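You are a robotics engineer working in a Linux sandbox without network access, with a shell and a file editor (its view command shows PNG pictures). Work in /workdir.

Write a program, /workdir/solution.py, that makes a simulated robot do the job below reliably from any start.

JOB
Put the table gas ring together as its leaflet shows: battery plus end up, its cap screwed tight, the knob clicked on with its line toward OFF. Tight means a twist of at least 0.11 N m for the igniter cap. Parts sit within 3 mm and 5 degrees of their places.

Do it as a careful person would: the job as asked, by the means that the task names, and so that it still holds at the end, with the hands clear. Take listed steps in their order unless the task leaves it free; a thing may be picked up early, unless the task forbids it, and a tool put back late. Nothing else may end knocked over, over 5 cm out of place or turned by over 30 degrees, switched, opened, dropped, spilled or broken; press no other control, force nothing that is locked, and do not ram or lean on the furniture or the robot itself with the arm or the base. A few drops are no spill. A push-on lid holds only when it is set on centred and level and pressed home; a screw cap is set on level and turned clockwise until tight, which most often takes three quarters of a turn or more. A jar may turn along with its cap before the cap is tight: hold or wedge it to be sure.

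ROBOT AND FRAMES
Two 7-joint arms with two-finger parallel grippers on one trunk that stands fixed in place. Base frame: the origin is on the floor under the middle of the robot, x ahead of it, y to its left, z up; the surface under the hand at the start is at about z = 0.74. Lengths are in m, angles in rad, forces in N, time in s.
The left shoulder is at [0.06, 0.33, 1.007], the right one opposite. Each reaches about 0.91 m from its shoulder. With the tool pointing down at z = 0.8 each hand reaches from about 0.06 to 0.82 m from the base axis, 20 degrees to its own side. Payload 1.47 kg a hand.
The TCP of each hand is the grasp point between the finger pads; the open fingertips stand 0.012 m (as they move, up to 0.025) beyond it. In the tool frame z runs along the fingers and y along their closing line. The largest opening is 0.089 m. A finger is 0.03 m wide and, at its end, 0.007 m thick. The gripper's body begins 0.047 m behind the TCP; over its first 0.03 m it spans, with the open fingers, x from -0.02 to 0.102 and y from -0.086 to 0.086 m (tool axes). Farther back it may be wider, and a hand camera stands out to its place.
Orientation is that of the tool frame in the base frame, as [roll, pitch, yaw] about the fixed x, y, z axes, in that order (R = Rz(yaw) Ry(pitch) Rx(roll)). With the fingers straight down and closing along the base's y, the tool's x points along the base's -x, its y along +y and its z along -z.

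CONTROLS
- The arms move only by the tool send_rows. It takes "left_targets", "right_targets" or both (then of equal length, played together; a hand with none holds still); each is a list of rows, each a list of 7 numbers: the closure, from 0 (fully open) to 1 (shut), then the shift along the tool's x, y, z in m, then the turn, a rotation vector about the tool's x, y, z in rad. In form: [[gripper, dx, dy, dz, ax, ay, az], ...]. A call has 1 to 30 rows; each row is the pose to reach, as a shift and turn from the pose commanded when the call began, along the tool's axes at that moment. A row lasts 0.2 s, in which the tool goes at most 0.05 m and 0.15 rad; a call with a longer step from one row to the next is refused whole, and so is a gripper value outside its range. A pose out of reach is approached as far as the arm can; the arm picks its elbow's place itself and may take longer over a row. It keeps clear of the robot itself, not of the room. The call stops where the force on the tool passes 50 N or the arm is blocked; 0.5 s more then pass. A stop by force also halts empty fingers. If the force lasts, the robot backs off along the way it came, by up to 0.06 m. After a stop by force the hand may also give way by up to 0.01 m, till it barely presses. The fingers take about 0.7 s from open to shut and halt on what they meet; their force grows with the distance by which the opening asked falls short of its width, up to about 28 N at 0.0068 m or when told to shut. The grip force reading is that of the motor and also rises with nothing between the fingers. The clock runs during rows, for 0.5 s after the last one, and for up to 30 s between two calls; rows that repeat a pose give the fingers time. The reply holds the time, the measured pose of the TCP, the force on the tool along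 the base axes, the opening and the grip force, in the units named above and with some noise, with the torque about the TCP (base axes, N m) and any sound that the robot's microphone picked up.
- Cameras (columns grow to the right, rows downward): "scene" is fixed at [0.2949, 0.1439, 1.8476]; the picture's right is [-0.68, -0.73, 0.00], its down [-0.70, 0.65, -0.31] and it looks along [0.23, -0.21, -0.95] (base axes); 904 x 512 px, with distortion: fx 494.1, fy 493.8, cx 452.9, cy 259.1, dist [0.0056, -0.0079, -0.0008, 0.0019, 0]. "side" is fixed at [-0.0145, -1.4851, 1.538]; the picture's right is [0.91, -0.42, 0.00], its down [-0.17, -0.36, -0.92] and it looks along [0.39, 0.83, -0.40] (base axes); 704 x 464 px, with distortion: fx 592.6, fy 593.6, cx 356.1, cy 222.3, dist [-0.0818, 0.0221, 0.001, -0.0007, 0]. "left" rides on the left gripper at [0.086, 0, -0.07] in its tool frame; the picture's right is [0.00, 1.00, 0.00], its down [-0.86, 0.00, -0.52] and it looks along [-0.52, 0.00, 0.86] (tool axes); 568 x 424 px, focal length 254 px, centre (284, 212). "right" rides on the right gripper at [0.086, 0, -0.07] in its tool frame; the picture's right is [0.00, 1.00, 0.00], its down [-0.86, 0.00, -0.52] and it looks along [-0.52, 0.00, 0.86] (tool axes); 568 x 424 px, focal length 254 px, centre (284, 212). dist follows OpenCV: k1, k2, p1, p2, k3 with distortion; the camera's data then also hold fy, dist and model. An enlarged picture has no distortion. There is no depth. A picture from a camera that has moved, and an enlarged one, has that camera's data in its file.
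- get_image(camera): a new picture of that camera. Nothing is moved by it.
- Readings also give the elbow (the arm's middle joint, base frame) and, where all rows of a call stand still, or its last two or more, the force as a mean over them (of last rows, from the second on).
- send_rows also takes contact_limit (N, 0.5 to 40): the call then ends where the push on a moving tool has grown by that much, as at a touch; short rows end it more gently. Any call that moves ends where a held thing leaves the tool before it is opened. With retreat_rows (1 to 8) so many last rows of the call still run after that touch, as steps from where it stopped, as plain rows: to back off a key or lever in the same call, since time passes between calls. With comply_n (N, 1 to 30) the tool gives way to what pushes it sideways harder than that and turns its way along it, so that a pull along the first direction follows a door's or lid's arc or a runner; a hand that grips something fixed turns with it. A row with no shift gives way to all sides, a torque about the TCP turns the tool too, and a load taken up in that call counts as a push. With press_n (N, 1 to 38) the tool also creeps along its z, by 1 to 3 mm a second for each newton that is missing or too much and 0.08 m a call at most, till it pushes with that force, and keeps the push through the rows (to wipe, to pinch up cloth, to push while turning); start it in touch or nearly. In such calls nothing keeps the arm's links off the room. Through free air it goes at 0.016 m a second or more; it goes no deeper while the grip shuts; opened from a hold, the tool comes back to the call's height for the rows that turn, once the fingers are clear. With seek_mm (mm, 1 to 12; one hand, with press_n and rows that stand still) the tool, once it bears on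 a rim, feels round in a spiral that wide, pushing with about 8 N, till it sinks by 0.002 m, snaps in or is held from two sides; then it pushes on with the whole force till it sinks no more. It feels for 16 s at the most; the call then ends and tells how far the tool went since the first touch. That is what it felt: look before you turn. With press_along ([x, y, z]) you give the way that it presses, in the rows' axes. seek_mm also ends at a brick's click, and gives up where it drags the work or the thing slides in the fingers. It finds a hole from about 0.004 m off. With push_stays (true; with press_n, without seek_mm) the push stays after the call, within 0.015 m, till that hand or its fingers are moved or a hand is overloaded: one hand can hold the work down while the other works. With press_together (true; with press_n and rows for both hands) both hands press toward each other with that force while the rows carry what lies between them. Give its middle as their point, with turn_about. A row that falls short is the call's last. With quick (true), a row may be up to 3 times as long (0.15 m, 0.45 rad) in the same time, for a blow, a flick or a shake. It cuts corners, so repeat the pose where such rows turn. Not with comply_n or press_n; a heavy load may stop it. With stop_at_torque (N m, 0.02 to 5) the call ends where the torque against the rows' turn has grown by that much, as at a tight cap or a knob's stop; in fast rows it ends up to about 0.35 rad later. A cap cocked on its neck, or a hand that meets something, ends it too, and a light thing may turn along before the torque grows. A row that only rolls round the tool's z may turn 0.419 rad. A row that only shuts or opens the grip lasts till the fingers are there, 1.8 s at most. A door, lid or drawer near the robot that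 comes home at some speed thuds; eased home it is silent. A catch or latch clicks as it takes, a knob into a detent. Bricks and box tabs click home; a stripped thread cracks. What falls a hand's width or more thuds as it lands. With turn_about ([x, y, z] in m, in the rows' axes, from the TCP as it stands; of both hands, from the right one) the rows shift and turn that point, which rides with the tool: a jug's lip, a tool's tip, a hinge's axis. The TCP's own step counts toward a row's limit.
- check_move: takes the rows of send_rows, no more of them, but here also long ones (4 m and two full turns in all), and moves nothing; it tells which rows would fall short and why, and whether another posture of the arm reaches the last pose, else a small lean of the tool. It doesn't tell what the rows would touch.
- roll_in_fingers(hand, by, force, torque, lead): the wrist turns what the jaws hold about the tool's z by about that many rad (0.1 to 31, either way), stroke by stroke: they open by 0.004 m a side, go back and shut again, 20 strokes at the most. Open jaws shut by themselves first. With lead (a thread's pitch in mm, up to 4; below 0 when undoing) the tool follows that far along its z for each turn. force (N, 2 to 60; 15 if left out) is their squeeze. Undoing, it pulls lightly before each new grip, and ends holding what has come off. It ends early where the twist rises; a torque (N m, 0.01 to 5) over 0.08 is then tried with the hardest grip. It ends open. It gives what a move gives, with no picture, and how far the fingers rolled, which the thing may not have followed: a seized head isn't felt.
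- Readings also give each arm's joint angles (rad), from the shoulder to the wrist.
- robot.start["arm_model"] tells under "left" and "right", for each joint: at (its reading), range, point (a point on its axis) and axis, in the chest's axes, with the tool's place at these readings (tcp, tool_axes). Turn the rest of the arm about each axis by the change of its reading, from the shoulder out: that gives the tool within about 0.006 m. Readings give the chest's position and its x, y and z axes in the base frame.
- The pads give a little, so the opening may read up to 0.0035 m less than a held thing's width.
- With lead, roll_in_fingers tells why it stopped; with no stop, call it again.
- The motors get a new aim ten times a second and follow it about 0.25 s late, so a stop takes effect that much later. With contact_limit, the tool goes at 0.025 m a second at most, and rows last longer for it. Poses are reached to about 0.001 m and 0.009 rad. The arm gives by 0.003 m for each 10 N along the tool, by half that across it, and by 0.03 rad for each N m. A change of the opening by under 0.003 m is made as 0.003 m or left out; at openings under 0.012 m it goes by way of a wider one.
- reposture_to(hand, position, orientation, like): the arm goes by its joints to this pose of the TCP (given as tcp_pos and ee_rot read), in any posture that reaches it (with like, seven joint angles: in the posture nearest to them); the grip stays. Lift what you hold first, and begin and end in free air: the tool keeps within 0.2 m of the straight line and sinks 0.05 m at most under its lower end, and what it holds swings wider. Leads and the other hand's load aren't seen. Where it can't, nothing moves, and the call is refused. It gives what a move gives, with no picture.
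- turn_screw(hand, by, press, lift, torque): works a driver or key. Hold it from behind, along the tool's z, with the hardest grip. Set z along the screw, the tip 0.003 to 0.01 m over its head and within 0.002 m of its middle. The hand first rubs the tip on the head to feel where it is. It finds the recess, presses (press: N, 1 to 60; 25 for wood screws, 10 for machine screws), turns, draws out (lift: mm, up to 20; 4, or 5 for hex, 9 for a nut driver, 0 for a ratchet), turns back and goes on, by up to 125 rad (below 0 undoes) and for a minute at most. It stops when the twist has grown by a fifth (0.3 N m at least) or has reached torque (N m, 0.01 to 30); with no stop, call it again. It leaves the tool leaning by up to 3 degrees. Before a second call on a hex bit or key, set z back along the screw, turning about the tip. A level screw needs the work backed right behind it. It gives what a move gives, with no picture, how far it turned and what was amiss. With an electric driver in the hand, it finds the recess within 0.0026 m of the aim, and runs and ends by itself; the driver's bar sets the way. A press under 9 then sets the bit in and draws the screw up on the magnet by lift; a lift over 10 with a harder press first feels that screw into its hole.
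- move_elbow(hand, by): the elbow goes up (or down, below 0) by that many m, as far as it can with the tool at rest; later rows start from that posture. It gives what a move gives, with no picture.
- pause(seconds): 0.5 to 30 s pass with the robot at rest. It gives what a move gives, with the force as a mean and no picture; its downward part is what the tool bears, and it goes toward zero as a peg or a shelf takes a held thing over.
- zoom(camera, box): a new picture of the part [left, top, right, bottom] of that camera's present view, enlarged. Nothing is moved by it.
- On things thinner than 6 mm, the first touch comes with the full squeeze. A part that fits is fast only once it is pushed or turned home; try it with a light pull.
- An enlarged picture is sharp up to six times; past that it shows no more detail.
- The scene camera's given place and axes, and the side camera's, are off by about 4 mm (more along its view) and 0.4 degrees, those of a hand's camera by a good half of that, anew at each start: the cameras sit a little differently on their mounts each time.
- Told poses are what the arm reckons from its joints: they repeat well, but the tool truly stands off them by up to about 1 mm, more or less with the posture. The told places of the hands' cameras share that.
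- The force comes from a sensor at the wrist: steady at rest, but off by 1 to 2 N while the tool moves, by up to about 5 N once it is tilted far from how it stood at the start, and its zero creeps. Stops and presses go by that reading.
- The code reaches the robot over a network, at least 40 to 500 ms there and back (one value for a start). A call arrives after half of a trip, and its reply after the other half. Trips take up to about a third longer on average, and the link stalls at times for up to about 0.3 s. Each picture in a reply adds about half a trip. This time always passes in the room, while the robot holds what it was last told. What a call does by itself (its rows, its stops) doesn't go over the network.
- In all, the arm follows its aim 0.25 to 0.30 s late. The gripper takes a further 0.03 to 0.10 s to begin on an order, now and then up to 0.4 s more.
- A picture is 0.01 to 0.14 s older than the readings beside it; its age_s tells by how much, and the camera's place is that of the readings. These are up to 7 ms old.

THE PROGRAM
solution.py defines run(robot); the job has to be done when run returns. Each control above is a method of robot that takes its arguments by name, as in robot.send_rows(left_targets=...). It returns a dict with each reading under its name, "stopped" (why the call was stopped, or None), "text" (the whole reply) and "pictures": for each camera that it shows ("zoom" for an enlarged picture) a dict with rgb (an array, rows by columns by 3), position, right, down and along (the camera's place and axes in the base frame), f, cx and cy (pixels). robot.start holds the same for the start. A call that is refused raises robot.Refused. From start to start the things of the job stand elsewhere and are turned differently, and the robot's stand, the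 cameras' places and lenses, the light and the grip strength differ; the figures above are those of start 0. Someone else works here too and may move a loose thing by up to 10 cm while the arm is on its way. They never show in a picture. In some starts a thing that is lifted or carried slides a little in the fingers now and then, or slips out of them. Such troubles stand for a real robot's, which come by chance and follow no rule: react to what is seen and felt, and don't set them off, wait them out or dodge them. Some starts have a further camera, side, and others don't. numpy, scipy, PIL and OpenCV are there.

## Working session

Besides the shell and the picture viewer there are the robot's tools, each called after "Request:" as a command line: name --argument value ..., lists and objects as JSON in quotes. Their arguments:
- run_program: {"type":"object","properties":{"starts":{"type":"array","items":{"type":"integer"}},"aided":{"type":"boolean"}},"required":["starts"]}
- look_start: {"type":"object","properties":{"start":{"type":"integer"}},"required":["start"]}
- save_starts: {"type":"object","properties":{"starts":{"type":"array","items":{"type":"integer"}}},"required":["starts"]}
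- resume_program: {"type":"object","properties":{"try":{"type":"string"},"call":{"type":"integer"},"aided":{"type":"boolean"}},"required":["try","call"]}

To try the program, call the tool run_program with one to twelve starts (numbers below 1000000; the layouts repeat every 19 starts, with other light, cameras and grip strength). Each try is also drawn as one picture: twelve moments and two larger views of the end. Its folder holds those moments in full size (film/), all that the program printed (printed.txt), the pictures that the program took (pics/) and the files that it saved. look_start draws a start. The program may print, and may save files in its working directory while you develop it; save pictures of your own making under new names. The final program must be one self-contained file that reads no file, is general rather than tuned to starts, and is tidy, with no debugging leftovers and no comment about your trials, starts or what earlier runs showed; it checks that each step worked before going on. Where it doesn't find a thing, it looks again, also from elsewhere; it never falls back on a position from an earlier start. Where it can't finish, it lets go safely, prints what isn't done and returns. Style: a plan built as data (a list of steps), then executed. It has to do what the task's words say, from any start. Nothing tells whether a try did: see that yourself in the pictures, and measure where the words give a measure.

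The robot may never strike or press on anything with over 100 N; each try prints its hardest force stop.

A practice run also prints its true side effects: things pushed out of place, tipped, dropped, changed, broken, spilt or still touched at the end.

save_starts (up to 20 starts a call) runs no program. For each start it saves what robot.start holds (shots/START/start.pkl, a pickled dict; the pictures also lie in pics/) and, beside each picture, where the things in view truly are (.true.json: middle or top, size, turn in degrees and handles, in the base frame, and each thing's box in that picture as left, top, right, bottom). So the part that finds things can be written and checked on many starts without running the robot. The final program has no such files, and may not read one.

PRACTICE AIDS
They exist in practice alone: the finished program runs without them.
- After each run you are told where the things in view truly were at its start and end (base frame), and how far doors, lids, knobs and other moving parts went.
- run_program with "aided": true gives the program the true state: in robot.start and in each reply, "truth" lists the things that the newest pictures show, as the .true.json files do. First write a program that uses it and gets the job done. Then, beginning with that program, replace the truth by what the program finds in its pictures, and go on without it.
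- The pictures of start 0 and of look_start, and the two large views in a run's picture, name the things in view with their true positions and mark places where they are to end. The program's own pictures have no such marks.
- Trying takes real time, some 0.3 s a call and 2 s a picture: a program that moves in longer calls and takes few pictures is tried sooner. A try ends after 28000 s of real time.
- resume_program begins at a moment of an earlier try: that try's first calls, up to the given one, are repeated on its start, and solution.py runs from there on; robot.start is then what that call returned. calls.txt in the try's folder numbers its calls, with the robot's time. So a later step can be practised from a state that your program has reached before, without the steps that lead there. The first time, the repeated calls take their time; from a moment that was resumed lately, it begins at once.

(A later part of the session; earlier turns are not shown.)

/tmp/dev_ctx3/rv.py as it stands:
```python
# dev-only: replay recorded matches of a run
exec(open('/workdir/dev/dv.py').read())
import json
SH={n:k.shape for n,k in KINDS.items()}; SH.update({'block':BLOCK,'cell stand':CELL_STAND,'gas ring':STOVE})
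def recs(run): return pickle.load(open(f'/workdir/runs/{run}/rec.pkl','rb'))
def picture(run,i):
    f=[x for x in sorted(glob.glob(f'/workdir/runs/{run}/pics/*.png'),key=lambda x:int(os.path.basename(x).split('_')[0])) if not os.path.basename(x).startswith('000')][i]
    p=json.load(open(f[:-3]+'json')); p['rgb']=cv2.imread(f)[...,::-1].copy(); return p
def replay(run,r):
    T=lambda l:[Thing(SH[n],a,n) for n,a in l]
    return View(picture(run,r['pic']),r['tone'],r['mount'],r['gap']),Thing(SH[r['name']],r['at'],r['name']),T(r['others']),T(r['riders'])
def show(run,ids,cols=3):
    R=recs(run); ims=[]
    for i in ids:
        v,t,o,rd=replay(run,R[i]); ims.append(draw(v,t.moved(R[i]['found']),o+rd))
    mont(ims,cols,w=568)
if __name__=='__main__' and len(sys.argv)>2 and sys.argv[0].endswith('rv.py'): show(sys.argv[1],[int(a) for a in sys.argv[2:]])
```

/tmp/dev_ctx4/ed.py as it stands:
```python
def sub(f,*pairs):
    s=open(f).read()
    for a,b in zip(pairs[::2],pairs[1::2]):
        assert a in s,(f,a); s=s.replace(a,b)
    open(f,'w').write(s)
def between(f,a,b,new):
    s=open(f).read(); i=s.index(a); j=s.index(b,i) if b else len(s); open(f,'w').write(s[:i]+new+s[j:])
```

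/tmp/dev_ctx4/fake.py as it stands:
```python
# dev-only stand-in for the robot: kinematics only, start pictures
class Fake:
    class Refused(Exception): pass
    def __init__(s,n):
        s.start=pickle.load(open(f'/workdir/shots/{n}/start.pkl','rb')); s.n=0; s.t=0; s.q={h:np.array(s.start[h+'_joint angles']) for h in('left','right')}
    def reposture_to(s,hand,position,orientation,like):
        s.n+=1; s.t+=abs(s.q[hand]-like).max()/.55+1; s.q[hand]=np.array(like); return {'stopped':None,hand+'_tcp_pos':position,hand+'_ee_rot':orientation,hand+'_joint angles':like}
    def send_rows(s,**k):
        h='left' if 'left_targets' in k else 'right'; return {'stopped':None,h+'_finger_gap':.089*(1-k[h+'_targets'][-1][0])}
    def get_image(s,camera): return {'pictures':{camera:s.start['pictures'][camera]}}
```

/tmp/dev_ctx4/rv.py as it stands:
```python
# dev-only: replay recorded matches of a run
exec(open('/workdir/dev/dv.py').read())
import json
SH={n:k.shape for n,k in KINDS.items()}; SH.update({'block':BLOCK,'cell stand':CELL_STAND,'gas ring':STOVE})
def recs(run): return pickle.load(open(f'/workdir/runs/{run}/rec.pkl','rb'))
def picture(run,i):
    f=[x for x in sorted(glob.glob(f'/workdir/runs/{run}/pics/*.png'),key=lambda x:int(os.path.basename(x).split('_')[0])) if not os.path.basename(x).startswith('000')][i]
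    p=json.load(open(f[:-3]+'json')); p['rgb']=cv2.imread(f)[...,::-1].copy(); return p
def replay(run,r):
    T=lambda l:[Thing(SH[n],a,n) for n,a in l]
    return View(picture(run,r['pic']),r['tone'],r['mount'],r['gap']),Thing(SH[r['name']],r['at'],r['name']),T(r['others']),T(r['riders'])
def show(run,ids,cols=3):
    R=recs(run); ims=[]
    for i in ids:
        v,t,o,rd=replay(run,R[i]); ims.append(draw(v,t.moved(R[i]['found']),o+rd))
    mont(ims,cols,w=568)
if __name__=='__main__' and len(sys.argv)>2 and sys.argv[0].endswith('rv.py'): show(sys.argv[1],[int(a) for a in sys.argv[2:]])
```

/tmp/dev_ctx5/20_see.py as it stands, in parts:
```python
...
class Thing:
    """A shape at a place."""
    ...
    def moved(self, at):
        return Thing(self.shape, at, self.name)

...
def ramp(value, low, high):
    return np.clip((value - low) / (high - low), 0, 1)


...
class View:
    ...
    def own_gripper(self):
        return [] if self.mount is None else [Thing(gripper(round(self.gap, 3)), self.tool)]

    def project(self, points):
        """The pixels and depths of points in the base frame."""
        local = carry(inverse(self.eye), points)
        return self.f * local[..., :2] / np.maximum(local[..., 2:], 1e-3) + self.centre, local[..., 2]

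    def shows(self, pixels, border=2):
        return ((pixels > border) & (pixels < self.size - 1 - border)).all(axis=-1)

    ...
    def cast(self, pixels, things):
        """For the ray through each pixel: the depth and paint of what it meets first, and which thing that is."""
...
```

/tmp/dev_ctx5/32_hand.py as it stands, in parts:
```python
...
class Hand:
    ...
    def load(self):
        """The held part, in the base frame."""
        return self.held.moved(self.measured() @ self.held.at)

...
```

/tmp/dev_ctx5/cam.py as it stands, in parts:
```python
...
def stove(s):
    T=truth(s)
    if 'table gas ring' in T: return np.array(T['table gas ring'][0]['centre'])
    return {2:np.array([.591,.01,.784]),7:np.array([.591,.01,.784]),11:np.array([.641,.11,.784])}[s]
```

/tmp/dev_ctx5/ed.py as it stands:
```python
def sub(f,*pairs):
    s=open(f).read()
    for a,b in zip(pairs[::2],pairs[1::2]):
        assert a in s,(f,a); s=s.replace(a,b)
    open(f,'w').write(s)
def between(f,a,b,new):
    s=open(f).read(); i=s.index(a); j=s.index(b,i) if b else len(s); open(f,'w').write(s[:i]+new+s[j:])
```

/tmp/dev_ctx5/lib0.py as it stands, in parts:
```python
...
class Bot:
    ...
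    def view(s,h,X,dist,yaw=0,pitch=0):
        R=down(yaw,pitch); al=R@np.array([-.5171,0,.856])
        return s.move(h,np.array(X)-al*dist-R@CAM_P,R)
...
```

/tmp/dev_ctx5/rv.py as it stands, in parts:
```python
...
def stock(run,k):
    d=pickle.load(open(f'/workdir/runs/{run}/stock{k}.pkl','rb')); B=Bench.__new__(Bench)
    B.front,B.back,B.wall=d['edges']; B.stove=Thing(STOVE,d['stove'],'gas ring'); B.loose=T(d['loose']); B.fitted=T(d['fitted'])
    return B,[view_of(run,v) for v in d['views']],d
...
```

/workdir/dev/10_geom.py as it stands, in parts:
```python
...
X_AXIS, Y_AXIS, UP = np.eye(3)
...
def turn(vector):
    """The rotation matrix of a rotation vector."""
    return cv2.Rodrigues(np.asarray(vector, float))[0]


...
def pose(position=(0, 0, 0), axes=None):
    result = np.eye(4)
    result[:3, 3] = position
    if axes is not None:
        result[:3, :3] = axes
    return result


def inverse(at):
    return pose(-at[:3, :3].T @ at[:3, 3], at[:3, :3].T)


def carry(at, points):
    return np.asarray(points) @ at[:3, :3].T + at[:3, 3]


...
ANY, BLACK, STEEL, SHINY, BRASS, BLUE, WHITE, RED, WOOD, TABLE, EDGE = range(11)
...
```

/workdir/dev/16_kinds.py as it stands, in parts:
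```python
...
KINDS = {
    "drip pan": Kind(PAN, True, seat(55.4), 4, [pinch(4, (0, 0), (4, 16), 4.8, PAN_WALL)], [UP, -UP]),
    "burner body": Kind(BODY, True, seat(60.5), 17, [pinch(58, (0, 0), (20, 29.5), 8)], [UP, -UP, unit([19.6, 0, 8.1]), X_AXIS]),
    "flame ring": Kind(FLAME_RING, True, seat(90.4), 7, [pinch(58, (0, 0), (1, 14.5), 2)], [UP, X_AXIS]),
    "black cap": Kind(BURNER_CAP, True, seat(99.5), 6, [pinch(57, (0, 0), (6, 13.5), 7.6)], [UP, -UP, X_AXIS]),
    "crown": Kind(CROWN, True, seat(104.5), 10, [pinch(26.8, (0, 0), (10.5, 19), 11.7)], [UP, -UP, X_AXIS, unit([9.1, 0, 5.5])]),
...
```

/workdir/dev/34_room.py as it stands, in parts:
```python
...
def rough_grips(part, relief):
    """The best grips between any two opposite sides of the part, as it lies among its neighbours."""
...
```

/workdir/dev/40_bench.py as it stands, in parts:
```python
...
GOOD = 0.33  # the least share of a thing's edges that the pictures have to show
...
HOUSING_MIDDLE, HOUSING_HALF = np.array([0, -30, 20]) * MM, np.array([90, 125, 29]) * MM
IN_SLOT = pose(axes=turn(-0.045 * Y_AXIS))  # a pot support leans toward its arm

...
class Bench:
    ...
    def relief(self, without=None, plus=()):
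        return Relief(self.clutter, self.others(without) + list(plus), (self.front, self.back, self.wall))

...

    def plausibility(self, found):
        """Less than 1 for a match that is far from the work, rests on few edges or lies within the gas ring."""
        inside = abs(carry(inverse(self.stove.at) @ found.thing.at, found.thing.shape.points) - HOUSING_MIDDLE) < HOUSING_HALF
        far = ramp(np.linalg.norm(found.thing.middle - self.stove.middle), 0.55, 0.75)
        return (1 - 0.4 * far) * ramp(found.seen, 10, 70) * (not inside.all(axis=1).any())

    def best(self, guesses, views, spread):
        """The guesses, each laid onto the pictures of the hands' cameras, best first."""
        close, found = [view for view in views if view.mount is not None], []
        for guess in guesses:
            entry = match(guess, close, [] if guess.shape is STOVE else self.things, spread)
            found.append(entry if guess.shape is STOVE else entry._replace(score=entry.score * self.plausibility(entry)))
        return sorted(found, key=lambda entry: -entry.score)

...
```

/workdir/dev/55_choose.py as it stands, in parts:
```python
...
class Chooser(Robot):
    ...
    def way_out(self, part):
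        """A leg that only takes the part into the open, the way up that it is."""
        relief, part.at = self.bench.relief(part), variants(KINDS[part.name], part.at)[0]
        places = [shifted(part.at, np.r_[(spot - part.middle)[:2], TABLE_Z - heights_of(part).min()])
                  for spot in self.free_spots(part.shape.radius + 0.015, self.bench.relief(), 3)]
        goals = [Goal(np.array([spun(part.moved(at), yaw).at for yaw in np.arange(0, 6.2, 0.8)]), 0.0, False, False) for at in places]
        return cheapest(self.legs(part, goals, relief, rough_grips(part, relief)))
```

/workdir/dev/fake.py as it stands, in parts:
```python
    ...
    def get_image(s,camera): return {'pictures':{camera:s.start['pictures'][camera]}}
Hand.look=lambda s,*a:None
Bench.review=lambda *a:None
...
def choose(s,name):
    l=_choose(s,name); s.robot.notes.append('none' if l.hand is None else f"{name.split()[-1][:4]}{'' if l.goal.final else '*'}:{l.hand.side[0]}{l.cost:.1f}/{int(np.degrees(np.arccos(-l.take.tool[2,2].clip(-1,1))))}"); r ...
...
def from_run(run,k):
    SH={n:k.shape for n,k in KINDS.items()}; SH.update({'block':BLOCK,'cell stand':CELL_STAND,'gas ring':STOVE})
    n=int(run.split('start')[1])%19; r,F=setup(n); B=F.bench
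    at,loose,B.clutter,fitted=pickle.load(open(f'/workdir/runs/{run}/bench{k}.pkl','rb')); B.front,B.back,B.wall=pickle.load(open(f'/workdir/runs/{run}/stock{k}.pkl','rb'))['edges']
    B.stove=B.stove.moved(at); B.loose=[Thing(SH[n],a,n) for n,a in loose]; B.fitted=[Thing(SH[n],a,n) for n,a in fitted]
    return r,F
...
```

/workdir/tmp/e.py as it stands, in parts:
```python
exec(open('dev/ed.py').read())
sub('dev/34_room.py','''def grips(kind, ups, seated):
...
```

```bash
cd /workdir && cat tmp/k.py; cat dev/20_see.py; cat dev/15_parts.py; ls runs/021_start58/*.pkl
```

```text
exec(open('dev/rv.py').read())
run,k=sys.argv[1].split(':'); B,views,d=stock(run,k); name=d['fallen']
_admit=Bench.admit; SEEN=[]
def admit(s,found,least=GOOD):
    f=sorted([e for e in found if e.thing.name==name],key=lambda e:-e.score)
    if f: SEEN[:]=f; print([f"{e.score:.2f} {(e.thing.middle*1000).round().astype(int).tolist()} t{np.degrees(np.arccos(e.thing.at[2,2])):.0f}" for e in f[:7]])
    _admit(s,found,least)
Bench.admit=admit
B.take_stock(views,d['fallen'],d['spot'])
t=SEEN[0].thing; ims=[]
for v in views:
    p,z=v.project(t.middle)
    if v.mount is not None and v.shows(p,30):
        h=int(v.f/z*(t.shape.radius+.012)); x,y=p.astype(int)
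        for im in (rgb_of(v),draw(v,t,[])): ims.append(cv2.resize(cv2.getRectSubPix(np.ascontiguousarray(im),(2*h,2*h),(float(x),float(y))),(200,200),interpolation=cv2.INTER_CUBIC))
ims=ims[-12:]; mont(ims[::2]+ims[1::2],len(ims)//2,w=200)


# ---------------------------------------------------------------- seeing

TABLE_Z, SEARCH = 0.74, 12
Trace = namedtuple("Trace", "points push swell places strength weight")
Match = namedtuple("Match", "thing score seen")
SCATTER = np.random.default_rng(0).normal(size=(1500, 6))
SWELL = 0.2 * MM  # by so much a thing's outline may seem to stand off all round


class Thing:
    """A shape at a place."""

    def __init__(self, shape, at, name=None):
        self.shape, self.at, self.name = shape, at, name

    def moved(self, at):
        return Thing(self.shape, at, self.name)

    @property
    def middle(self):
        return carry(self.at, self.shape.middle)


def ramp(value, low, high):
    return np.clip((value - low) / (high - low), 0, 1)


def hues(light):
    """Warmth, greenness and brightness of logarithmic colours."""
    red, green, blue = np.moveaxis(light, -1, 0)
    return red - blue, green - (red + blue) / 2, green


def sample(image, pixels):
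    pixels = pixels.astype(np.float32)
    return cv2.remap(image, pixels[..., 0], pixels[..., 1], cv2.INTER_LINEAR, borderMode=cv2.BORDER_REPLICATE)


class View:
    """A picture, the place it was taken from, and how much each pixel looks like each paint."""

    def __init__(self, picture, tone=None, mount=None, gap=None):
        rgb, self.f = picture["rgb"], picture["f"]
        self.centre = np.array([picture["cx"], picture["cy"]]) - 0.5
        self.size = np.array(rgb.shape[1::-1])
        if picture.get("dist") is not None:
            lens = np.array([[self.f, 0, self.centre[0]], [0, picture["fy"], self.centre[1]], [0, 0, 1]])
            rgb = cv2.undistort(rgb, lens, np.array(picture["dist"]))
        axes = np.transpose([picture["right"], picture["down"], picture["along"]])
        self.eye = pose(picture["position"], Rotation.from_matrix(axes).as_matrix())
        self.mount, self.gap = mount, gap
        if mount is not None:
            self.eye = self.eye @ inverse(CAMERA) @ mount
        self.light = np.log(cv2.GaussianBlur(rgb.astype(np.float32), (0, 0), 0.7) + 10)
        self.tone = self.table_tone() if tone is None else tone
        self.paints = self.classify()

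    @property
    def tool(self):
        return self.eye @ inverse(self.mount)

    def own_gripper(self):
        return [] if self.mount is None else [Thing(gripper(round(self.gap, 3)), self.tool)]

    def project(self, points):
        """The pixels and depths of points in the base frame."""
        local = carry(inverse(self.eye), points)
        return self.f * local[..., :2] / np.maximum(local[..., 2:], 1e-3) + self.centre, local[..., 2]

    def shows(self, pixels, border=2):
        return ((pixels > border) & (pixels < self.size - 1 - border)).all(axis=-1)

    def table_tone(self):
        """The colour of the bare table in this camera: the commonest warm one in front of the robot."""
        x, y = np.meshgrid(np.arange(0.38, 0.8, 0.01), np.arange(-0.8, 0.42, 0.01))
        pixels = self.project(np.c_[x.ravel(), y.ravel(), np.full(x.size, TABLE_Z)])[0]
        light = sample(self.light, pixels[None, self.shows(pixels)])[0]
        warm = hues(light)[0]
        return np.median(light[warm > np.percentile(warm, 8) + 0.25], axis=0)

    def classify(self):
        warm, green, bright = hues(self.light - self.tone)
        wooden = (ramp(warm, -0.2, -0.1) * ramp(warm, 0.32, 0.22)
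                  * ramp(green - 0.1 * warm, -0.032, -0.018) * ramp(green, 0.075, 0.05))
        lit = cv2.resize(np.dstack([wooden * bright, wooden]) * (bright > -0.9)[..., None], None, fx=0.125, fy=0.125,
                         interpolation=cv2.INTER_AREA)
        lit = cv2.GaussianBlur(lit, (0, 0), 4)
        bright = bright - cv2.resize(lit[..., 0] / (lit[..., 1] + 0.03), tuple(self.size))
        table = wooden * ramp(bright, -0.6, -0.35)
        neutral = ramp(warm, -0.14, -0.26) * ramp(green, -0.13, -0.09)
        contrast = np.linalg.norm(cv2.morphologyEx(self.light, cv2.MORPH_GRADIENT, np.ones((4, 4), np.uint8)), axis=2)
        looks = {ANY: np.ones_like(warm), TABLE: table, SHINY: 1 - table, EDGE: ramp(contrast, 0.1, 0.35),
                 BLACK: ramp(bright, -0.35, -0.65) * ramp(abs(green + 0.02), 0.12, 0.08),
                 STEEL: neutral * ramp(bright, -0.85, -0.55), WHITE: neutral * ramp(bright, -0.6, -0.2),
                 BRASS: ramp(green, 0.04, 0.08), BLUE: ramp(green, -0.06, -0.11) * ramp(warm, -0.1, -0.35),
                 RED: ramp(green, -0.05, -0.1) * ramp(warm, 0.1, 0.25),
                 WOOD: ramp(warm, 0.03, 0.12) * ramp(bright, -0.05, -0.25) * ramp(abs(green), 0.08, 0.05)}
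        return np.stack([looks[paint] for paint in sorted(looks)]).astype(np.float32)

    def cast(self, pixels, things):
        """For the ray through each pixel: the depth and paint of what it meets first, and which thing that is."""
        rays = np.c_[(pixels - self.centre) / self.f, np.ones(len(pixels))].astype(np.float32)
        nearness, paint, owner = np.full(len(rays), 1e-6), np.full(len(rays), ANY), np.full(len(rays), -1)
        for index, thing in enumerate(things):
            shape, local = thing.shape, inverse(self.eye) @ thing.at
            near = np.flatnonzero(np.linalg.norm(np.cross(unit(rays), carry(local, shape.middle)), axis=1) < shape.radius)
            if len(near) == 0:
                continue
            corners = carry(local, shape.corners)
            spans = np.cross(corners[:, [1, 2, 0]], corners[:, [2, 0, 1]])
            volume = np.sum(spans[:, 0] * corners[:, 0], axis=1)
            front = np.flatnonzero(volume < -1e-13)
            a, b, c = rays[near] @ (spans[front] / volume[front, None, None]).transpose(1, 2, 0).astype(np.float32)
            met = (a + b + c) * (np.minimum(np.minimum(a, b), c) >= 0)
            nearer = met.max(axis=1) > nearness[near]
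            hit, face = near[nearer], met[nearer].argmax(axis=1)
            nearness[hit], paint[hit], owner[hit] = met[nearer].max(axis=1), shape.paint[front[face]], index
        return 1 / nearness, paint, owner

    def cover(self, things, see_over):
        """For each pixel: up to what height these things and the camera's own gripper hide what it might show."""
        heights, things = np.full(self.size[::-1], -1, np.float32), things + self.own_gripper()
        if things:
            faces = np.vstack([carry(thing.at, thing.shape.corners) for thing in things])
            low = np.concatenate([[see_over and thing.name is not None] * len(thing.shape.faces) for thing in things])
            tops = np.where(low, faces[..., 2].max(axis=1) - TABLE_Z, 1)
            pixels, depth = self.project(faces)
            for face in np.argsort(tops):
                if depth[face].min() > 0.02:
                    cv2.fillConvexPoly(heights, pixels[face].round().astype(np.int32), tops[face])
        return cv2.dilate(heights, np.ones((5, 5), np.uint8))

    def outline(self, thing):
        """Evenly spaced points on the thing's creases and contours, and their directions, in the base frame."""
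        shape = thing.shape
        eye = carry(inverse(thing.at), self.eye[:3, 3])
        facing = (np.sum(shape.normal * (eye - shape.corners[:, 0]), axis=1) > 0)[shape.sides].sum(axis=1)
        ends = carry(thing.at, shape.points)[shape.edges[(facing == 1) | ((facing == 2) & shape.crease)]]
        pixels, depth = self.project(ends)
        pixels = np.clip(pixels, 0, self.size)
        length = np.linalg.norm(pixels[:, 1] - pixels[:, 0], axis=1) * (depth > 0.02).all(axis=1)
        total = np.cumsum(length)
        along = np.arange(1, total[-1], max(2.5, total[-1] / 500))
        edge = np.searchsorted(total, along)
        span = ends[edge, 0] - ends[edge, 1]
        return ends[edge, 1] + span * ((total[edge] - along) / length[edge])[:, None], unit(span)

    def trace(self, thing, others, reach):
        """Searches across the thing's expected edges for real ones, up to about `reach` to either side."""
        points, tangents = self.outline(thing)
        pixels, depth = self.project(points)
        across = unit(self.project(points + tangents * 1e-4)[0] - pixels) @ [[0, 1], [-1, 0]]
        step = max(1.0, reach * self.f / max(self.project(thing.middle)[1], 0.05) / SEARCH)
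        things = [thing] + others + self.own_gripper()
        met, paint, owner = (found.reshape(3, -1) for found in self.cast(
            np.vstack([pixels + across * step * side for side in (0, -2, 2)]), things))
        crowded = np.isin(owner[1:], [i for i, other in enumerate(things) if i and other.name is None]).any(axis=0)
        outward = (owner[1] == 0).astype(int) - (owner[2] == 0)
        blends = (outward != 0) & (paint[1] == BLACK) & (paint[2] == BLACK)
        keep = self.shows(pixels) & (met[0] > depth - 0.6 * MM) & ~crowded & ~blends & (owner[1:] == 0).any(axis=0)
        if not keep.any():
            return None
        points, pixels, depth, across, paint = points[keep], pixels[keep], depth[keep], across[keep], paint[1:, keep]

        line = pixels[:, None] + across[:, None] * step * np.arange(-SEARCH - 2, SEARCH + 3)[:, None]
        beside = (across @ [[0, -1.5], [1.5, 0]])[:, None]
        light = sum(sample(self.light, line + beside * side) for side in (-1, 0, 1)) / 3
        slope = np.linalg.norm(light[:, 2:] - light[:, :-2], axis=2)
        before, here, after = slope[:, :-2], slope[:, 1:-1], slope[:, 2:]
        places = np.arange(-SEARCH, SEARCH + 1) + np.clip((before - after) / (2 * (before - 2 * here + after) - 1e-9), -0.5, 0.5)
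        column, row = np.clip(line.round().astype(int), 0, self.size - 1).transpose(2, 0, 1)
        strength = ((here >= before) & (here >= after)) * here ** 2 / (here ** 2 + 0.01)
        for own, other, side in ((*paint[..., None], np.s_[:, :-4]), (*paint[::-1, :, None], np.s_[:, 4:])):
            unlike_other = 1 - 0.8 * (other != ANY) * self.paints[other, row[side], column[side]]
            strength *= 0.2 + 0.8 * np.where(own == ANY, unlike_other, self.paints[own, row[side], column[side]])

        slant = np.sum(across * (pixels - self.centre), axis=1) / self.f
        scale = self.f / depth / step
        push = np.c_[across, -slant] @ self.eye[:3, :3].T * scale[:, None]
        weight = np.where(paint[0] == paint[1], 0.3, 1.0)
        rarity = 1 / ((across @ across.T) ** 8 @ weight)  # the few edges that run another way tell the most
        weight *= np.minimum(rarity * weight.sum() / (rarity @ weight), 4)
        return Trace(points, push, outward[keep] * scale, places, strength, weight)


def likeliest_twist(trace, slopes, start, spread):
    """Tries twists all over the given spread, in ever smaller clouds round the best."""
    best, rows = np.zeros(6), np.arange(len(slopes))
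    for width, blur in ((1, 2.0), (0.4, 1.2), (0.15, 0.8)):
        strength = cv2.GaussianBlur(trace.strength, (11, 1), blur) * blur * 2.5
        strength = np.pad(np.minimum(strength, 1), ((0, 0), (1, 1))) * trace.weight[:, None]
        tries = np.vstack([best, best + SCATTER * spread * width])
        columns = np.clip(tries @ slopes.T + SEARCH + 1.5, 0, 2 * SEARCH + 2).astype(int)
        merit = strength[rows, columns].sum(axis=1) / trace.weight.sum()
        best = tries[np.argmax(merit - 0.004 * np.sum(((start + tries) / spread) ** 2, axis=1))]
    return best


def settled_twist(trace, slopes, start, spread, twist):
    """Draws the outline onto the nearest strong edges by weighted least squares; also tells how well it lies."""
    rows, slopes = np.arange(len(slopes)), np.c_[slopes, trace.swell]
    start, spread, twist = np.r_[start, 0], np.r_[spread, SWELL], np.r_[twist, 0]
    for width in (2.5, 2.0, 1.5, 1.2, 1.2):
        fit = trace.strength * np.exp(-0.5 * ((trace.places - (slopes @ twist)[:, None]) / width) ** 2)
        best = fit.argmax(axis=1)
        weighted = slopes * (0.5 * trace.weight * fit[rows, best])[:, None]
        twist = np.linalg.solve(weighted.T @ slopes + np.diag(spread ** -2.0),
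                                weighted.T @ trace.places[rows, best] - start / spread ** 2)
    return twist[:6], float(trace.weight @ fit[rows, best] / trace.weight.sum())


def match(thing, views, others, spread, frame=None, riders=()):
    """Lays the edges of the thing and its riders onto the pictures; `spread` is how far it may shift and turn."""
    spread = np.maximum(spread, 1e-6)
    frame = pose(thing.middle) if frame is None else frame
    group, twist = [thing, *riders], np.zeros(6)
    places = [inverse(frame) @ member.at for member in group]
    widest = 2.2 * max(spread[:3].max(), spread[3:].max() * thing.shape.radius)
    for reach in (max(widest, 3 * MM), max(widest / 3, 2.5 * MM), 2 * MM):
        traces = [view.trace(member, others + [other for other in group if other is not member], reach)
                  for view in views for member in group]
        if not any(traces):
            return Match(thing, 0.0, 0.0)
        trace = Trace(*map(np.concatenate, zip(*filter(None, traces))))
        push = trace.push @ frame[:3, :3]
        slopes = np.c_[push, np.cross(carry(inverse(frame), trace.points), push)]
        guess = likeliest_twist(trace, slopes, twist, spread) if reach >= widest else np.zeros(6)
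        change, score = settled_twist(trace, slopes, twist, spread, guess)
        twist = twist + change
        group = [member.moved(frame @ pose(twist[:3], turn(twist[3:])) @ at) for member, at in zip(group, places)]
    return Match(group[0], score, float(trace.weight.sum()))


def mount_of(view):
    """Where a hand's camera truly sits on its gripper, as told by its own finger pads."""
    tool, view.mount = view.tool, None
    fingers = Thing(Shape(*pads(view.gap)), tool)
    found = match(fingers, [view], [Thing(Shape(*linkage(view.gap)), tool)], [2 * MM] * 3 + [0.002] * 3, view.eye)
    view.mount = shifted(inverse(found.thing.at) @ view.eye, PAD_ROUNDING)
    view.eye = tool @ view.mount
    return view.mount


# ---------------------------------------------------------------- the kit (sizes in mm)

PLATE_Z, SOCKET_TOP, SOCKET_RING = 55, 73, 101
TUBE_AT, SHAFT_AT = (52, -134), (-52, -134)
SOCKETS = [pose(axes=turn(UP * np.radians(a))) @ pose((SOCKET_RING * MM, 0, PLATE_Z * MM)) for a in (45, 135, 225, 315)]


def socket(at, length, width, height, paint):
    """Four chamfered walls round a pot support's foot."""
    walls = [(7.35, length / 2, width), (4.35, width / 2, 14.7)] * 2
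    return [placed(plate([(i, 0), (o, 0), (o, height), (i + 1.5, height), (i, height - 1.5)], span, paint),
                   at @ pose(axes=turn(UP * k * np.pi / 2))) for k, (i, o, span) in enumerate(walls)]


STOVE = Shape(
    box((-95.8, 95.8), (-160.8, 100.8), (0, PLATE_Z), RED, STEEL),
    lathe([(0, 55), (23.5, 55), (23.5, 56.5), (22, 58), (0, 58)], STEEL),
    lathe([(0, 58), (9.9, 58), (9.9, 74), (8, 77), (0, 77)], BRASS, sides=24),
    lathe([(7.6, 55), (11.45, 55), (11.45, 86), (10.1, 88), (9.3, 88), (7.6, 85.5)], BLACK, TUBE_AT, 24),
    lathe([(0, 55), (8, 55), (8, 56.2), (0, 56.2)], BLACK, SHAFT_AT, 24),
    lathe([(0, 56.2), (4, 56.2), (4, 67.2), (3, 69), (0, 69)], BRASS, SHAFT_AT, 16),
    *[wall for at in SOCKETS for wall in socket(at, 22.6, 16.6, SOCKET_TOP - PLATE_Z, BLACK)])
BODY = Shape(lathe([(12, 0), (20.9, 0), (20.9, 19.6), (29, 19.6), (29, 29.8), (16.9, 29.8), (16.9, 34.8), (15.4, 36.8),
                    (0, 36.8), (0, 20), (10.5, 20), (10.5, 2)],
                   [STEEL, SHINY, SHINY, SHINY, STEEL, STEEL, STEEL, STEEL, STEEL, ANY, ANY, STEEL]))
FLAME_RING = Shape(lathe([(18.9, 0), (29, 0), (29, 15), (18.9, 15), (17.5, 13.5), (17.5, 1.5)], BRASS))
BURNER_CAP = Shape(lathe([(8.4, 0), (15.6, 0), (17, 1.6), (17, 6), (28.5, 6), (28.5, 13.5), (26.6, 15), (10, 15),
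                          (8.4, 13.2)], BLACK))
CROWN = Shape(lathe([(0, 0), (7, 0), (7.9, 1), (7.9, 10.1), (13.4, 10.1), (13.4, 19), (10.3, 22), (0, 22)], BRASS,
                    sides=32))
SUPPORT = Shape(plate([(-6, 0), (6, 0), (7, 1), (7, 72), (1, 80), (-7, 80), (-7, 1)], 8, BLACK),
                plate([(-7, 56.5), (-7, 80), (-59, 80), (-59.8, 78), (-59.8, 71.5)], 8, BLACK))
PAN = Shape(lathe([(24.3, 0), (77, 0), (80, 17), (76.8, 17), (73.9, 2.8), (54, 2.8), (54, 5.5), (52.2, 7.7), (51.1, 7.7),
                   (51.1, 2.8), (24.3, 2.8)], STEEL, sides=56))
SHIELD = Shape(lathe([(54.7, 0), (58, 0), (58, 40), (54.7, 40)], SHINY, sides=56))
BATTERY = Shape(lathe([(0, 0), (7.1, 0), (7.1, 34.3), (7.1, 48.4), (2.8, 48.4), (2.8, 49.9), (0, 49.9)],
                      [STEEL, BLUE, BRASS, STEEL, STEEL, STEEL, STEEL], sides=24))
IGNITER_CAP = Shape(lathe([(12, 0), (15.2, 0), (15.2, 35.6), (12.9, 37.5), (8.5, 37.5), (8.5, 40.6), (0, 40.6), (0, 32),
                           (12, 32)], [BLACK] * 4 + [BRASS] * 2 + [BLACK] * 3, sides=32))
KNOB = Shape(lathe([(4.3, 0), (18.8, 0), (18.8, 13), (0, 13), (0, 12), (4.3, 12)], BLACK),
             loft([(-17.6, -6, 13), (17.6, -6, 13), (17.6, 6, 13), (-17.6, 6, 13)],
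                  [(-17.4, -5.8, 26.8), (17.4, -5.8, 26.8), (17.4, 5.8, 26.8), (-17.4, 5.8, 26.8)], BLACK),
             box((3.1, 16.1), (-1.35, 1.35), (26.8, 27.6), WHITE))
CELL_STAND = Shape(box((-22, 22), (-25, 25), (0, 4.6), SHINY), lathe([(8, 4.6), (14, 4.6), (14, 20), (8, 20)], SHINY))
SLOTS = np.array([pose((23 * MM, y * MM, 9.5 * MM)) for y in (78, 26, -26, -78)])
BLOCK = Shape(box((-44.5, 44.5), (-105, 105), (0, 9.5), WOOD),
              *[wall for at in SLOTS for wall in socket(at, 22.6, 16.6, 18, WOOD)])
runs/021_start58/bench1.pkl
runs/021_start58/bench2.pkl
runs/021_start58/bench3.pkl
runs/021_start58/bench4.pkl
runs/021_start58/bench5.pkl
runs/021_start58/bench6.pkl
runs/021_start58/rec.pkl
runs/021_start58/start.pkl
runs/021_start58/stock1.pkl
runs/021_start58/stock2.pkl
runs/021_start58/stock3.pkl
runs/021_start58/stock4.pkl
runs/021_start58/stock5.pkl
runs/021_start58/stock6.pkl
```

```bash
cd /workdir && python3 tmp/k.py 021_start58:4 2>&1 | tail -5
```

```text
['0.65 [401, 101, 756] t180', '0.64 [401, 101, 756] t180', '0.64 [401, 101, 761] t0', '0.64 [401, 101, 756] t180', '0.58 [401, 101, 758] t180', '0.34 [548, -218, 755] t90', '0.33 [548, -218, 755] t90']
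```

View /workdir/tmp/m.png

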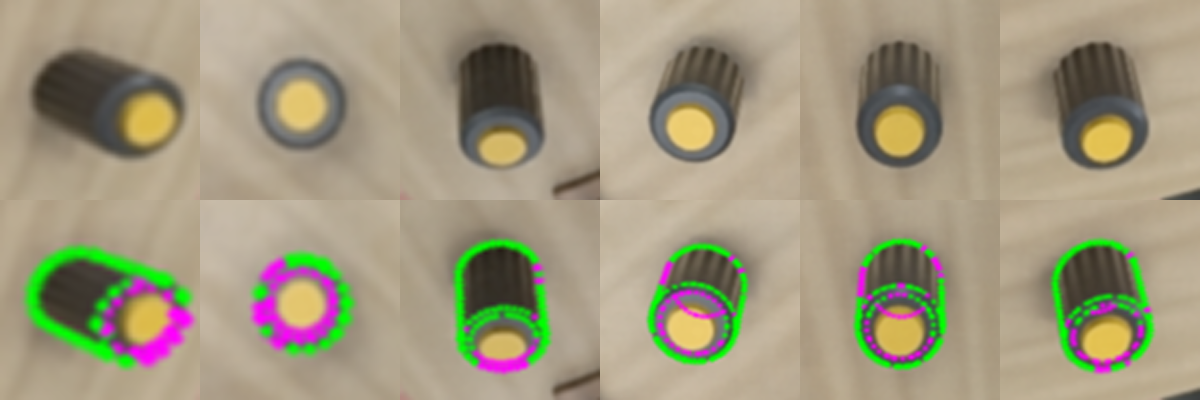

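```bash
cd /workdir && cat dev/rv.py && python3 - <<'E'
exec(open('dev/ed.py').read())
sub('dev/20_see.py','''    def outline(self, thing):''','''    def miscoloured(self, thing, others):
        """For points all over the thing's face: how far the picture is yellow where it shouldn't be, or the reverse."""
        middle, depth = self.project(thing.middle)
        pixels = middle + np.mgrid[-1:1:17j, -1:1:17j].reshape(2, -1).T * self.f * thing.shape.radius / max(depth, 0.02)
        pixels = pixels[self.shows(pixels)]
        _, paint, owner = self.cast(pixels, [thing] + others + self.own_gripper())
        column, row = pixels[owner == 0].round().astype(int).T
        return abs(self.paints[BRASS, row, column] - (paint[owner == 0] == BRASS))

    def outline(self, thing):''')
E
cat > tmp/c.py <<'E'
exec(open('dev/rv.py').read())
SH={n:k.shape for n,k in KINDS.items()}
for a in sys.argv[1:]:
    run,k=a.split(':'); B,views,d=stock(run,k)
    at,loose,_,fitted=pickle.load(open(f'/workdir/runs/{run}/bench{k}.pkl','rb')); T=[Thing(SH[n],x,n) for n,x in loose if n in SH]
    close=[v for v in views if v.mount is not None]; out=[]
    for t in T:
        if t.name=='pot support': continue
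        m=lambda t:np.concatenate([v.miscoloured(t,[B.stove]) for v in close]).mean()
        s=f'{t.name[:7]} {m(t):.2f}'
        if t.name in('battery','igniter cap'):
            c=pose(t.shape.middle); s+=f'/{m(t.moved(t.at@c@pose(axes=turn(X_AXIS*np.pi))@inverse(c))):.2f}({t.at[2,2]:.0f})'
        out.append(s)
    print(a,*sorted(out))
E
python3 tmp/c.py 021_start58:1 021_start58:2 021_start58:4 021_start58:5 021_start55:2 021_start54:3 021_start56:4 019_start39:1 019_start41:1 019_start43:1 019_start44:1 019_start45:1 019_start46:1 019_start47:1 020_start48:1 020_start50:1
```

```text
# dev-only: replay recorded matches and surveys of a run
exec(open('/workdir/dev/dv.py').read())
import json
SH={n:k.shape for n,k in KINDS.items()}; SH.update({'block':BLOCK,'cell stand':CELL_STAND,'gas ring':STOVE})
def recs(run): return pickle.load(open(f'/workdir/runs/{run}/rec.pkl','rb'))
def files(run): return [x for x in sorted(glob.glob(f'/workdir/runs/{run}/pics/*.png'),key=lambda x:int(os.path.basename(x).split('_')[0])) if not os.path.basename(x).startswith('000')]
def picture(run,i):
    f=files(run)[i]; p=json.load(open(f[:-3]+'json')); p['rgb']=cv2.imread(f)[...,::-1].copy(); return p
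def T(l): return [Thing(SH[n] if n else gripper(abs(g)),a,n) for n,a,g in l]
def view_of(run,d):
    v=View(picture(run,d['pic']),d['tone'],d['mount'],d['gap']); v.eye=d['eye']; return v
def replay(run,r): return [view_of(run,d) for d in r['views']],Thing(SH[r['name']],r['at'],r['name']),T(r['others']),T(r['riders'])
def show(run,ids,cols=3,plain=False):
    R=recs(run); ims=[]
    for i in ids:
        vs,t,o,rd=replay(run,R[i]); ims+=[rgb_of(v) if plain else draw(v,t.moved(R[i]['found']),o+rd) for v in vs[:3]]
    mont(ims,min(cols,len(ims)),w=568)
def stock(run,k):
    d=pickle.load(open(f'/workdir/runs/{run}/stock{k}.pkl','rb')); B=Bench.__new__(Bench)
    B.front,B.back,B.wall=d['edges']; B.stove=Thing(STOVE,d['stove'],'gas ring'); B.loose=T(d['loose']); B.fitted=T(d['fitted'])
    return B,[view_of(run,v) for v in d['views']],d
if __name__=='__main__' and len(sys.argv)>2 and sys.argv[0].endswith('rv.py'): show(sys.argv[1],[int(a) for a in sys.argv[2:] if a!='-p'],plain='-p' in sys.argv)
021_start58:1 battery 0.12/0.25(1) black c 0.00 burner  0.00 crown 0.09 drip pa 0.00 flame r 0.18 igniter 0.03/0.13(0) knob 0.00 wind sh 0.00Traceback (most recent call last):
  File "/workdir/tmp/c.py", line 4, in <module>
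    run,k=a.split(':'); B,views,d=stock(run,k)
                                  ~~~~~^^^^^^^
  File "<string>", line 20, in stock
TypeError: 'list' object is not callable
```

```bash
cd /workdir && sed -i 's/; T=\[Thing/; TT=[Thing/; s/for t in T:/for t in TT:/' tmp/c.py && python3 tmp/c.py 021_start58:1 021_start58:2 021_start58:4 021_start58:5 021_start55:2 021_start54:3 021_start56:4 019_start39:1 019_start41:1 019_start43:1 019_start44:1 019_start45:1 019_start46:1 019_start47:1 020_start48:1 020_start50:1
```

```text
021_start58:1 battery 0.12/0.25(1) black c 0.00 burner  0.00 crown 0.09 drip pa 0.00 flame r 0.18 igniter 0.03/0.13(0) knob 0.00 wind sh 0.00Traceback (most recent call last):
  File "/workdir/tmp/c.py", line 4, in <module>
    run,k=a.split(':'); B,views,d=stock(run,k)
                                  ~~~~~^^^^^^^
  File "<string>", line 20, in stock
  File "<string>", line 9, in T
KeyError: 'block'
```

```bash
cd /workdir && sed -i 's/^SH=.*$//; s/if n in SH/if n in KINDS/' tmp/c.py && python3 tmp/c.py 021_start58:1 021_start58:2 021_start58:4 021_start58:5 021_start55:2 021_start54:3 021_start56:4 019_start39:1 019_start41:1 019_start43:1 019_start44:1 019_start45:1 019_start46:1 019_start47:1 020_start48:1 020_start50:1
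```

```text
021_start58:1 battery 0.12/0.25(1) black c 0.00 burner  0.00 crown 0.09 drip pa 0.00 flame r 0.18 igniter 0.03/0.13(0) knob 0.00 wind sh 0.00
021_start58:2 battery 0.04/0.51(-0) black c 0.00 burner  0.00 crown 0.09 drip pa 0.00 flame r 0.41 igniter 0.02/0.11(0) knob 0.00 wind sh 0.00
021_start58:4 black c 0.00 burner  0.00 crown 0.30 drip pa 0.00 flame r 0.08 igniter 0.23/0.05(-1) knob 0.00 wind sh 0.00
021_start58:5 black c 0.00 burner  0.00 crown 0.24 drip pa 0.00 flame r 0.09 igniter 0.04/0.16(0) knob 0.00 wind sh 0.00
021_start55:2 battery 0.05/0.48(-0) black c 0.00 burner  0.00 crown 0.12 drip pa 0.00 flame r 0.06 igniter 0.03/0.09(-0) knob 0.00 wind sh 0.00
021_start54:3 black c 0.00 burner  0.00 crown 0.10 drip pa 0.00 flame r 0.06 igniter 0.06/0.25(1) knob 0.00 wind sh 0.00
021_start56:4 black c 0.00 burner  0.00 crown 0.29 drip pa 0.00 flame r 0.10 igniter 0.01/0.11(0) knob 0.00 wind sh 0.00
019_start39:1 battery 0.12/0.34(1) black c 0.00 burner  0.00 crown 0.10 drip pa 0.00 flame r 0.05 igniter 0.01/0.12(-0) knob 0.00 wind sh 0.00
019_start41:1 battery 0.14/0.33(1) black c 0.00 burner  0.00 crown 0.17 drip pa 0.00 flame r 0.09 igniter 0.01/0.11(-0) knob 0.00 wind sh 0.00
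019_start43:1 battery 0.10/0.34(1) black c 0.00 burner  0.00 crown 0.21 drip pa 0.00 flame r 0.09 igniter 0.03/0.15(-0) knob 0.00 wind sh 0.00
019_start44:1 battery 0.09/0.29(1) black c 0.00 burner  0.00 crown 0.06 drip pa 0.00 flame r 0.02 igniter 0.04/0.12(0) knob 0.01 wind sh 0.00
019_start45:1 battery 0.08/0.35(1) black c 0.00 burner  0.00 crown 0.07 drip pa 0.00 flame r 0.04 igniter 0.06/0.15(-0) knob 0.00 wind sh 0.00
019_start46:1 battery 0.07/0.37(1) black c 0.00 burner  0.00 crown 0.07 drip pa 0.00 flame r 0.03 igniter 0.05/0.17(0) knob 0.00 wind sh 0.00
019_start47:1 battery 0.18/0.29(1) black c 0.00 burner  0.00 crown 0.08 drip pa 0.00 flame r 0.08 igniter 0.01/0.08(-0) knob 0.00 wind sh 0.00
020_start48:1 battery 0.12/0.32(1) black c 0.00 burner  0.00 crown 0.10 drip pa 0.00 flame r 0.05 igniter 0.02/0.16(0) knob 0.01 wind sh 0.00
020_start50:1 battery 0.13/0.33(1) black c 0.00 burner  0.00 crown 0.11 drip pa 0.00 flame r 0.06 igniter 0.03/0.13(-0) knob 0.00 wind sh 0.00
```

```bash
cd /workdir && python3 - <<'E'
exec(open('dev/ed.py').read())
sub('dev/40_bench.py','''    def plausibility(self, found):
        """Less than 1 for a match that is far from the work, rests on few edges or lies within the gas ring."""
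        inside = abs(carry(inverse(self.stove.at) @ found.thing.at, found.thing.shape.points) - HOUSING_MIDDLE) < HOUSING_HALF
        far = ramp(np.linalg.norm(found.thing.middle - self.stove.middle), 0.55, 0.75)
        return (1 - 0.4 * far) * ramp(found.seen, 10, 70) * (not inside.all(axis=1).any())
''','''    def plausibility(self, found, views):
        """Less than 1 for a match that is far off, rests on few edges, lies within the gas ring or has the wrong end yellow."""
        thing = found.thing
        inside = abs(carry(inverse(self.stove.at) @ thing.at, thing.shape.points) - HOUSING_MIDDLE) < HOUSING_HALF
        far = ramp(np.linalg.norm(thing.middle - self.stove.middle), 0.55, 0.75)
        factor = (1 - 0.4 * far) * ramp(found.seen, 10, 70) * (not inside.all(axis=1).any())
        if thing.name in YELLOW_ENDED and factor * found.score > GOOD / 2:
            wrong = np.concatenate([view.miscoloured(thing, self.things) for view in views])
            factor *= 1.1 - wrong.sum() / max(len(wrong), 1)
        return factor
''','self.plausibility(entry)','self.plausibility(entry, close)',
'''IN_SLOT =''','''YELLOW_ENDED = ("battery", "igniter cap")
IN_SLOT =''')
E
cat tmp/a.py; cat tmp/k2.py; python3 tmp/k.py 021_start58:4 | tail -1; grep -m1 -A3 "truth" runs/021_start56/printed.txt | head -0
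```

```text
exec(open('dev/rv.py').read())
NAME={'brass flame ring':'flame ring','black burner cap':'black cap','small brass crown':'crown','wind shield ring':'wind shield','gas knob':'knob','table gas ring':'gas ring'}
_admit=Bench.admit
def admit(s,found,least=GOOD):
    n=len(s.loose); _admit(s,found,least)
    for t in s.loose[n:]: t.score=next(e.score for e in found if e.thing is t)
Bench.admit=admit
for a in sys.argv[1:]:
    run,k=a.split(':'); B,views,d=stock(run,k); t0=time.time(); B.take_stock(views,d['fallen'],d['spot'])
    print(a,d['fallen'],f'{time.time()-t0:.0f}s missing',B.missing(),len(B.fitted),'; '.join(f"{t.name[:7]} {(t.middle*1000).round().astype(int).tolist()} {t.at[2,2]:.1f} s{getattr(t,'score',0):.2f}" for t in B.loose if t.name in('pot support','block',d['fallen'])))
exec(open('dev/rv.py').read())
run,k=sys.argv[1].split(':'); B,views,d=stock(run,k); name=next(n for n in KINDS if sys.argv[2] in n); P=np.array(eval(sys.argv[3]))
_admit=Bench.admit
def admit(s,found,least=GOOD):
    f=sorted([e for e in found if e.thing.name==name],key=lambda e:-e.score)
    if f: print([f"{e.score:.2f}/{e.seen:.0f} {(e.thing.middle*1000).round().astype(int).tolist()} t{np.degrees(np.arccos(e.thing.at[2,2])):.0f}" for e in f[:5]])
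    _admit(s,found,least)
Bench.admit=admit
B.take_stock(views,d['fallen'],d['spot']); print(B.missing(),B.front)
ims=[]
for v in views:
    p,z=v.project(P)
    if v.mount is not None and v.shows(p,0):
        h=int(v.f/z*(KINDS[name].shape.radius+.025)); x,y=p
        ims.append(cv2.resize(cv2.getRectSubPix(np.ascontiguousarray(rgb_of(v)),(2*h,2*h),(float(x),float(y))),(200,200),interpolation=cv2.INTER_CUBIC))
ims=ims[-6:]; cv2.imwrite(f'tmp/k{sys.argv[4]}.png',np.hstack(ims+[ims[0]*0]*(6-len(ims)))[...,::-1])
['0.68 [401, 101, 761] t0', '0.56 [401, 101, 756] t180', '0.56 [401, 101, 756] t180', '0.56 [401, 101, 756] t180', '0.50 [401, 101, 758] t180', '0.36 [548, -218, 755] t90', '0.34 [548, -218, 755] t90']
```

```bash
cd /workdir && sed 's/lambda s,\*a//' tmp/k2.py > /dev/null; python3 tmp/k2.py 021_start56:1 batt "[.417,.157,.765]" 0 | cut -c1-250
```

```text
['0.13/131 [793, -722, 765] t0', '0.07/131 [905, -844, 765] t0', '0.07/128 [815, -648, 765] t0', '0.05/42 [626, -845, 765] t0']
['0.15/127 [687, -1, 786] t148', '0.14/106 [502, 215, 840] t178', '0.13/131 [793, -722, 765] t0', '0.13/131 [793, -722, 765] t0', '0.13/95 [687, 10, 749] t89']
['battery'] 0.33999999999999997
```

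View /workdir/tmp/k0.png

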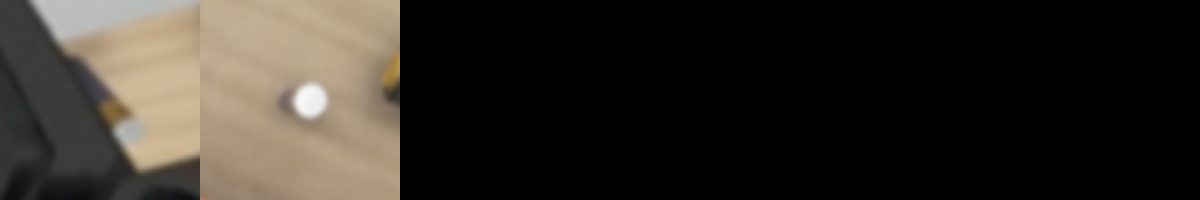

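```bash
cd /workdir && cat > tmp/g.py <<'E'
exec(open('/workdir/dev/fake.py').read())
r,F=from_run('021_start55',2); B=F.bench; b=next(t for t in B.loose if t.name=='battery')
print(B.stove.at[:3,3],b.at.round(3),[(t.name,t.middle.round(3)) for t in B.loose if np.linalg.norm(t.middle-b.middle)<.13])
for rm in ([],['igniter cap'],['igniter cap','cell stand']):
    B.loose=[t for t in B.loose if t.name not in rm]
    print(rm,F.choose('battery').cost,len(rough_grips(b,B.relief(b))),F.way_out(b).cost)
E
python3 tmp/g.py; cat dev/17_gripper.py
```

```text
[0.53  0.041 0.74 ] [[ 0.    -0.967  0.256  0.409]
 [-0.    -0.256 -0.967  0.046]
 [ 1.     0.    -0.     0.747]
 [ 0.     0.     0.     1.   ]] [('igniter cap', array([0.39 , 0.06 , 0.755])), ('battery', array([0.415, 0.022, 0.747])), ('cell stand', array([ 0.366, -0.041,  0.75 ]))]
[] inf 0 inf
['igniter cap'] inf 40 0.9460277890394757
['igniter cap', 'cell stand'] inf 40 0.8236687528971627


# ---------------------------------------------------------------- the gripper (tool frame, mm)

WIDEST, PAD_HALF = 0.089, 0.015
PAD_ROUNDING = np.array([1.3, 0, -0.5]) * MM  # what the pads' rounded edges take off their apparent place
CAMERA = pose((0.086, 0, -0.07), np.transpose([(0, 1, 0), (-0.856, 0, -0.5171), (-0.5171, 0, 0.856)]))


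def fingertip(gap):
    """How far the fingertips stand beyond the TCP; they swing on 55 mm links."""
    return np.sqrt(0.055 ** 2 - (gap / 2 - 0.00894) ** 2) - 0.03004


def finger_pair(outline, width, paint):
    """Two mirrored plates with this outline in the y-z plane."""
    return [placed(plate(outline, width, paint), pose(axes=turn(UP * side * np.pi / 2))) for side in (1, -1)]


def pads(gap):
    y, z = gap / 2 / MM, fingertip(gap) / MM
    return finger_pair([(y, z - 40), (y + 7, z - 40), (y + 7, z), (y, z)], 30, BLACK)


def linkage(gap):
    y, z = gap / 2 / MM, fingertip(gap) / MM
    wing = 52 + 0.72 * y
    return (finger_pair([(y + 6, z - 42), (y + 14.5, z - 42), (y + 14.5, z - 10), (y + 6, z - 10)], 16, BLACK)
            + finger_pair([(y + 1, z - 58), (y + 20, z - 58), (y + 20, z - 40), (y + 1, z - 40)], 24, BLACK)
            + finger_pair([(10, -85), (wing - 10, -90), (wing, -80), (wing, z - 65), (y + 20, z - 48), (y + 1, z - 48)], 24,
                          BLACK))


@lru_cache(maxsize=64)
def gripper(gap):
    return Shape(*pads(gap), *linkage(gap), box((-27, 27), (-52, 52), (-90, -47), ANY),
                 box((-37, 37), (-52, 52), (-150, -90), ANY), box((-56, -30), (-18, 18), (-114, -72), ANY),
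                 box((73, 110), (-15, 15), (-103, -62), ANY), box((30, 73), (-6, 6), (-120, -82), ANY))
```

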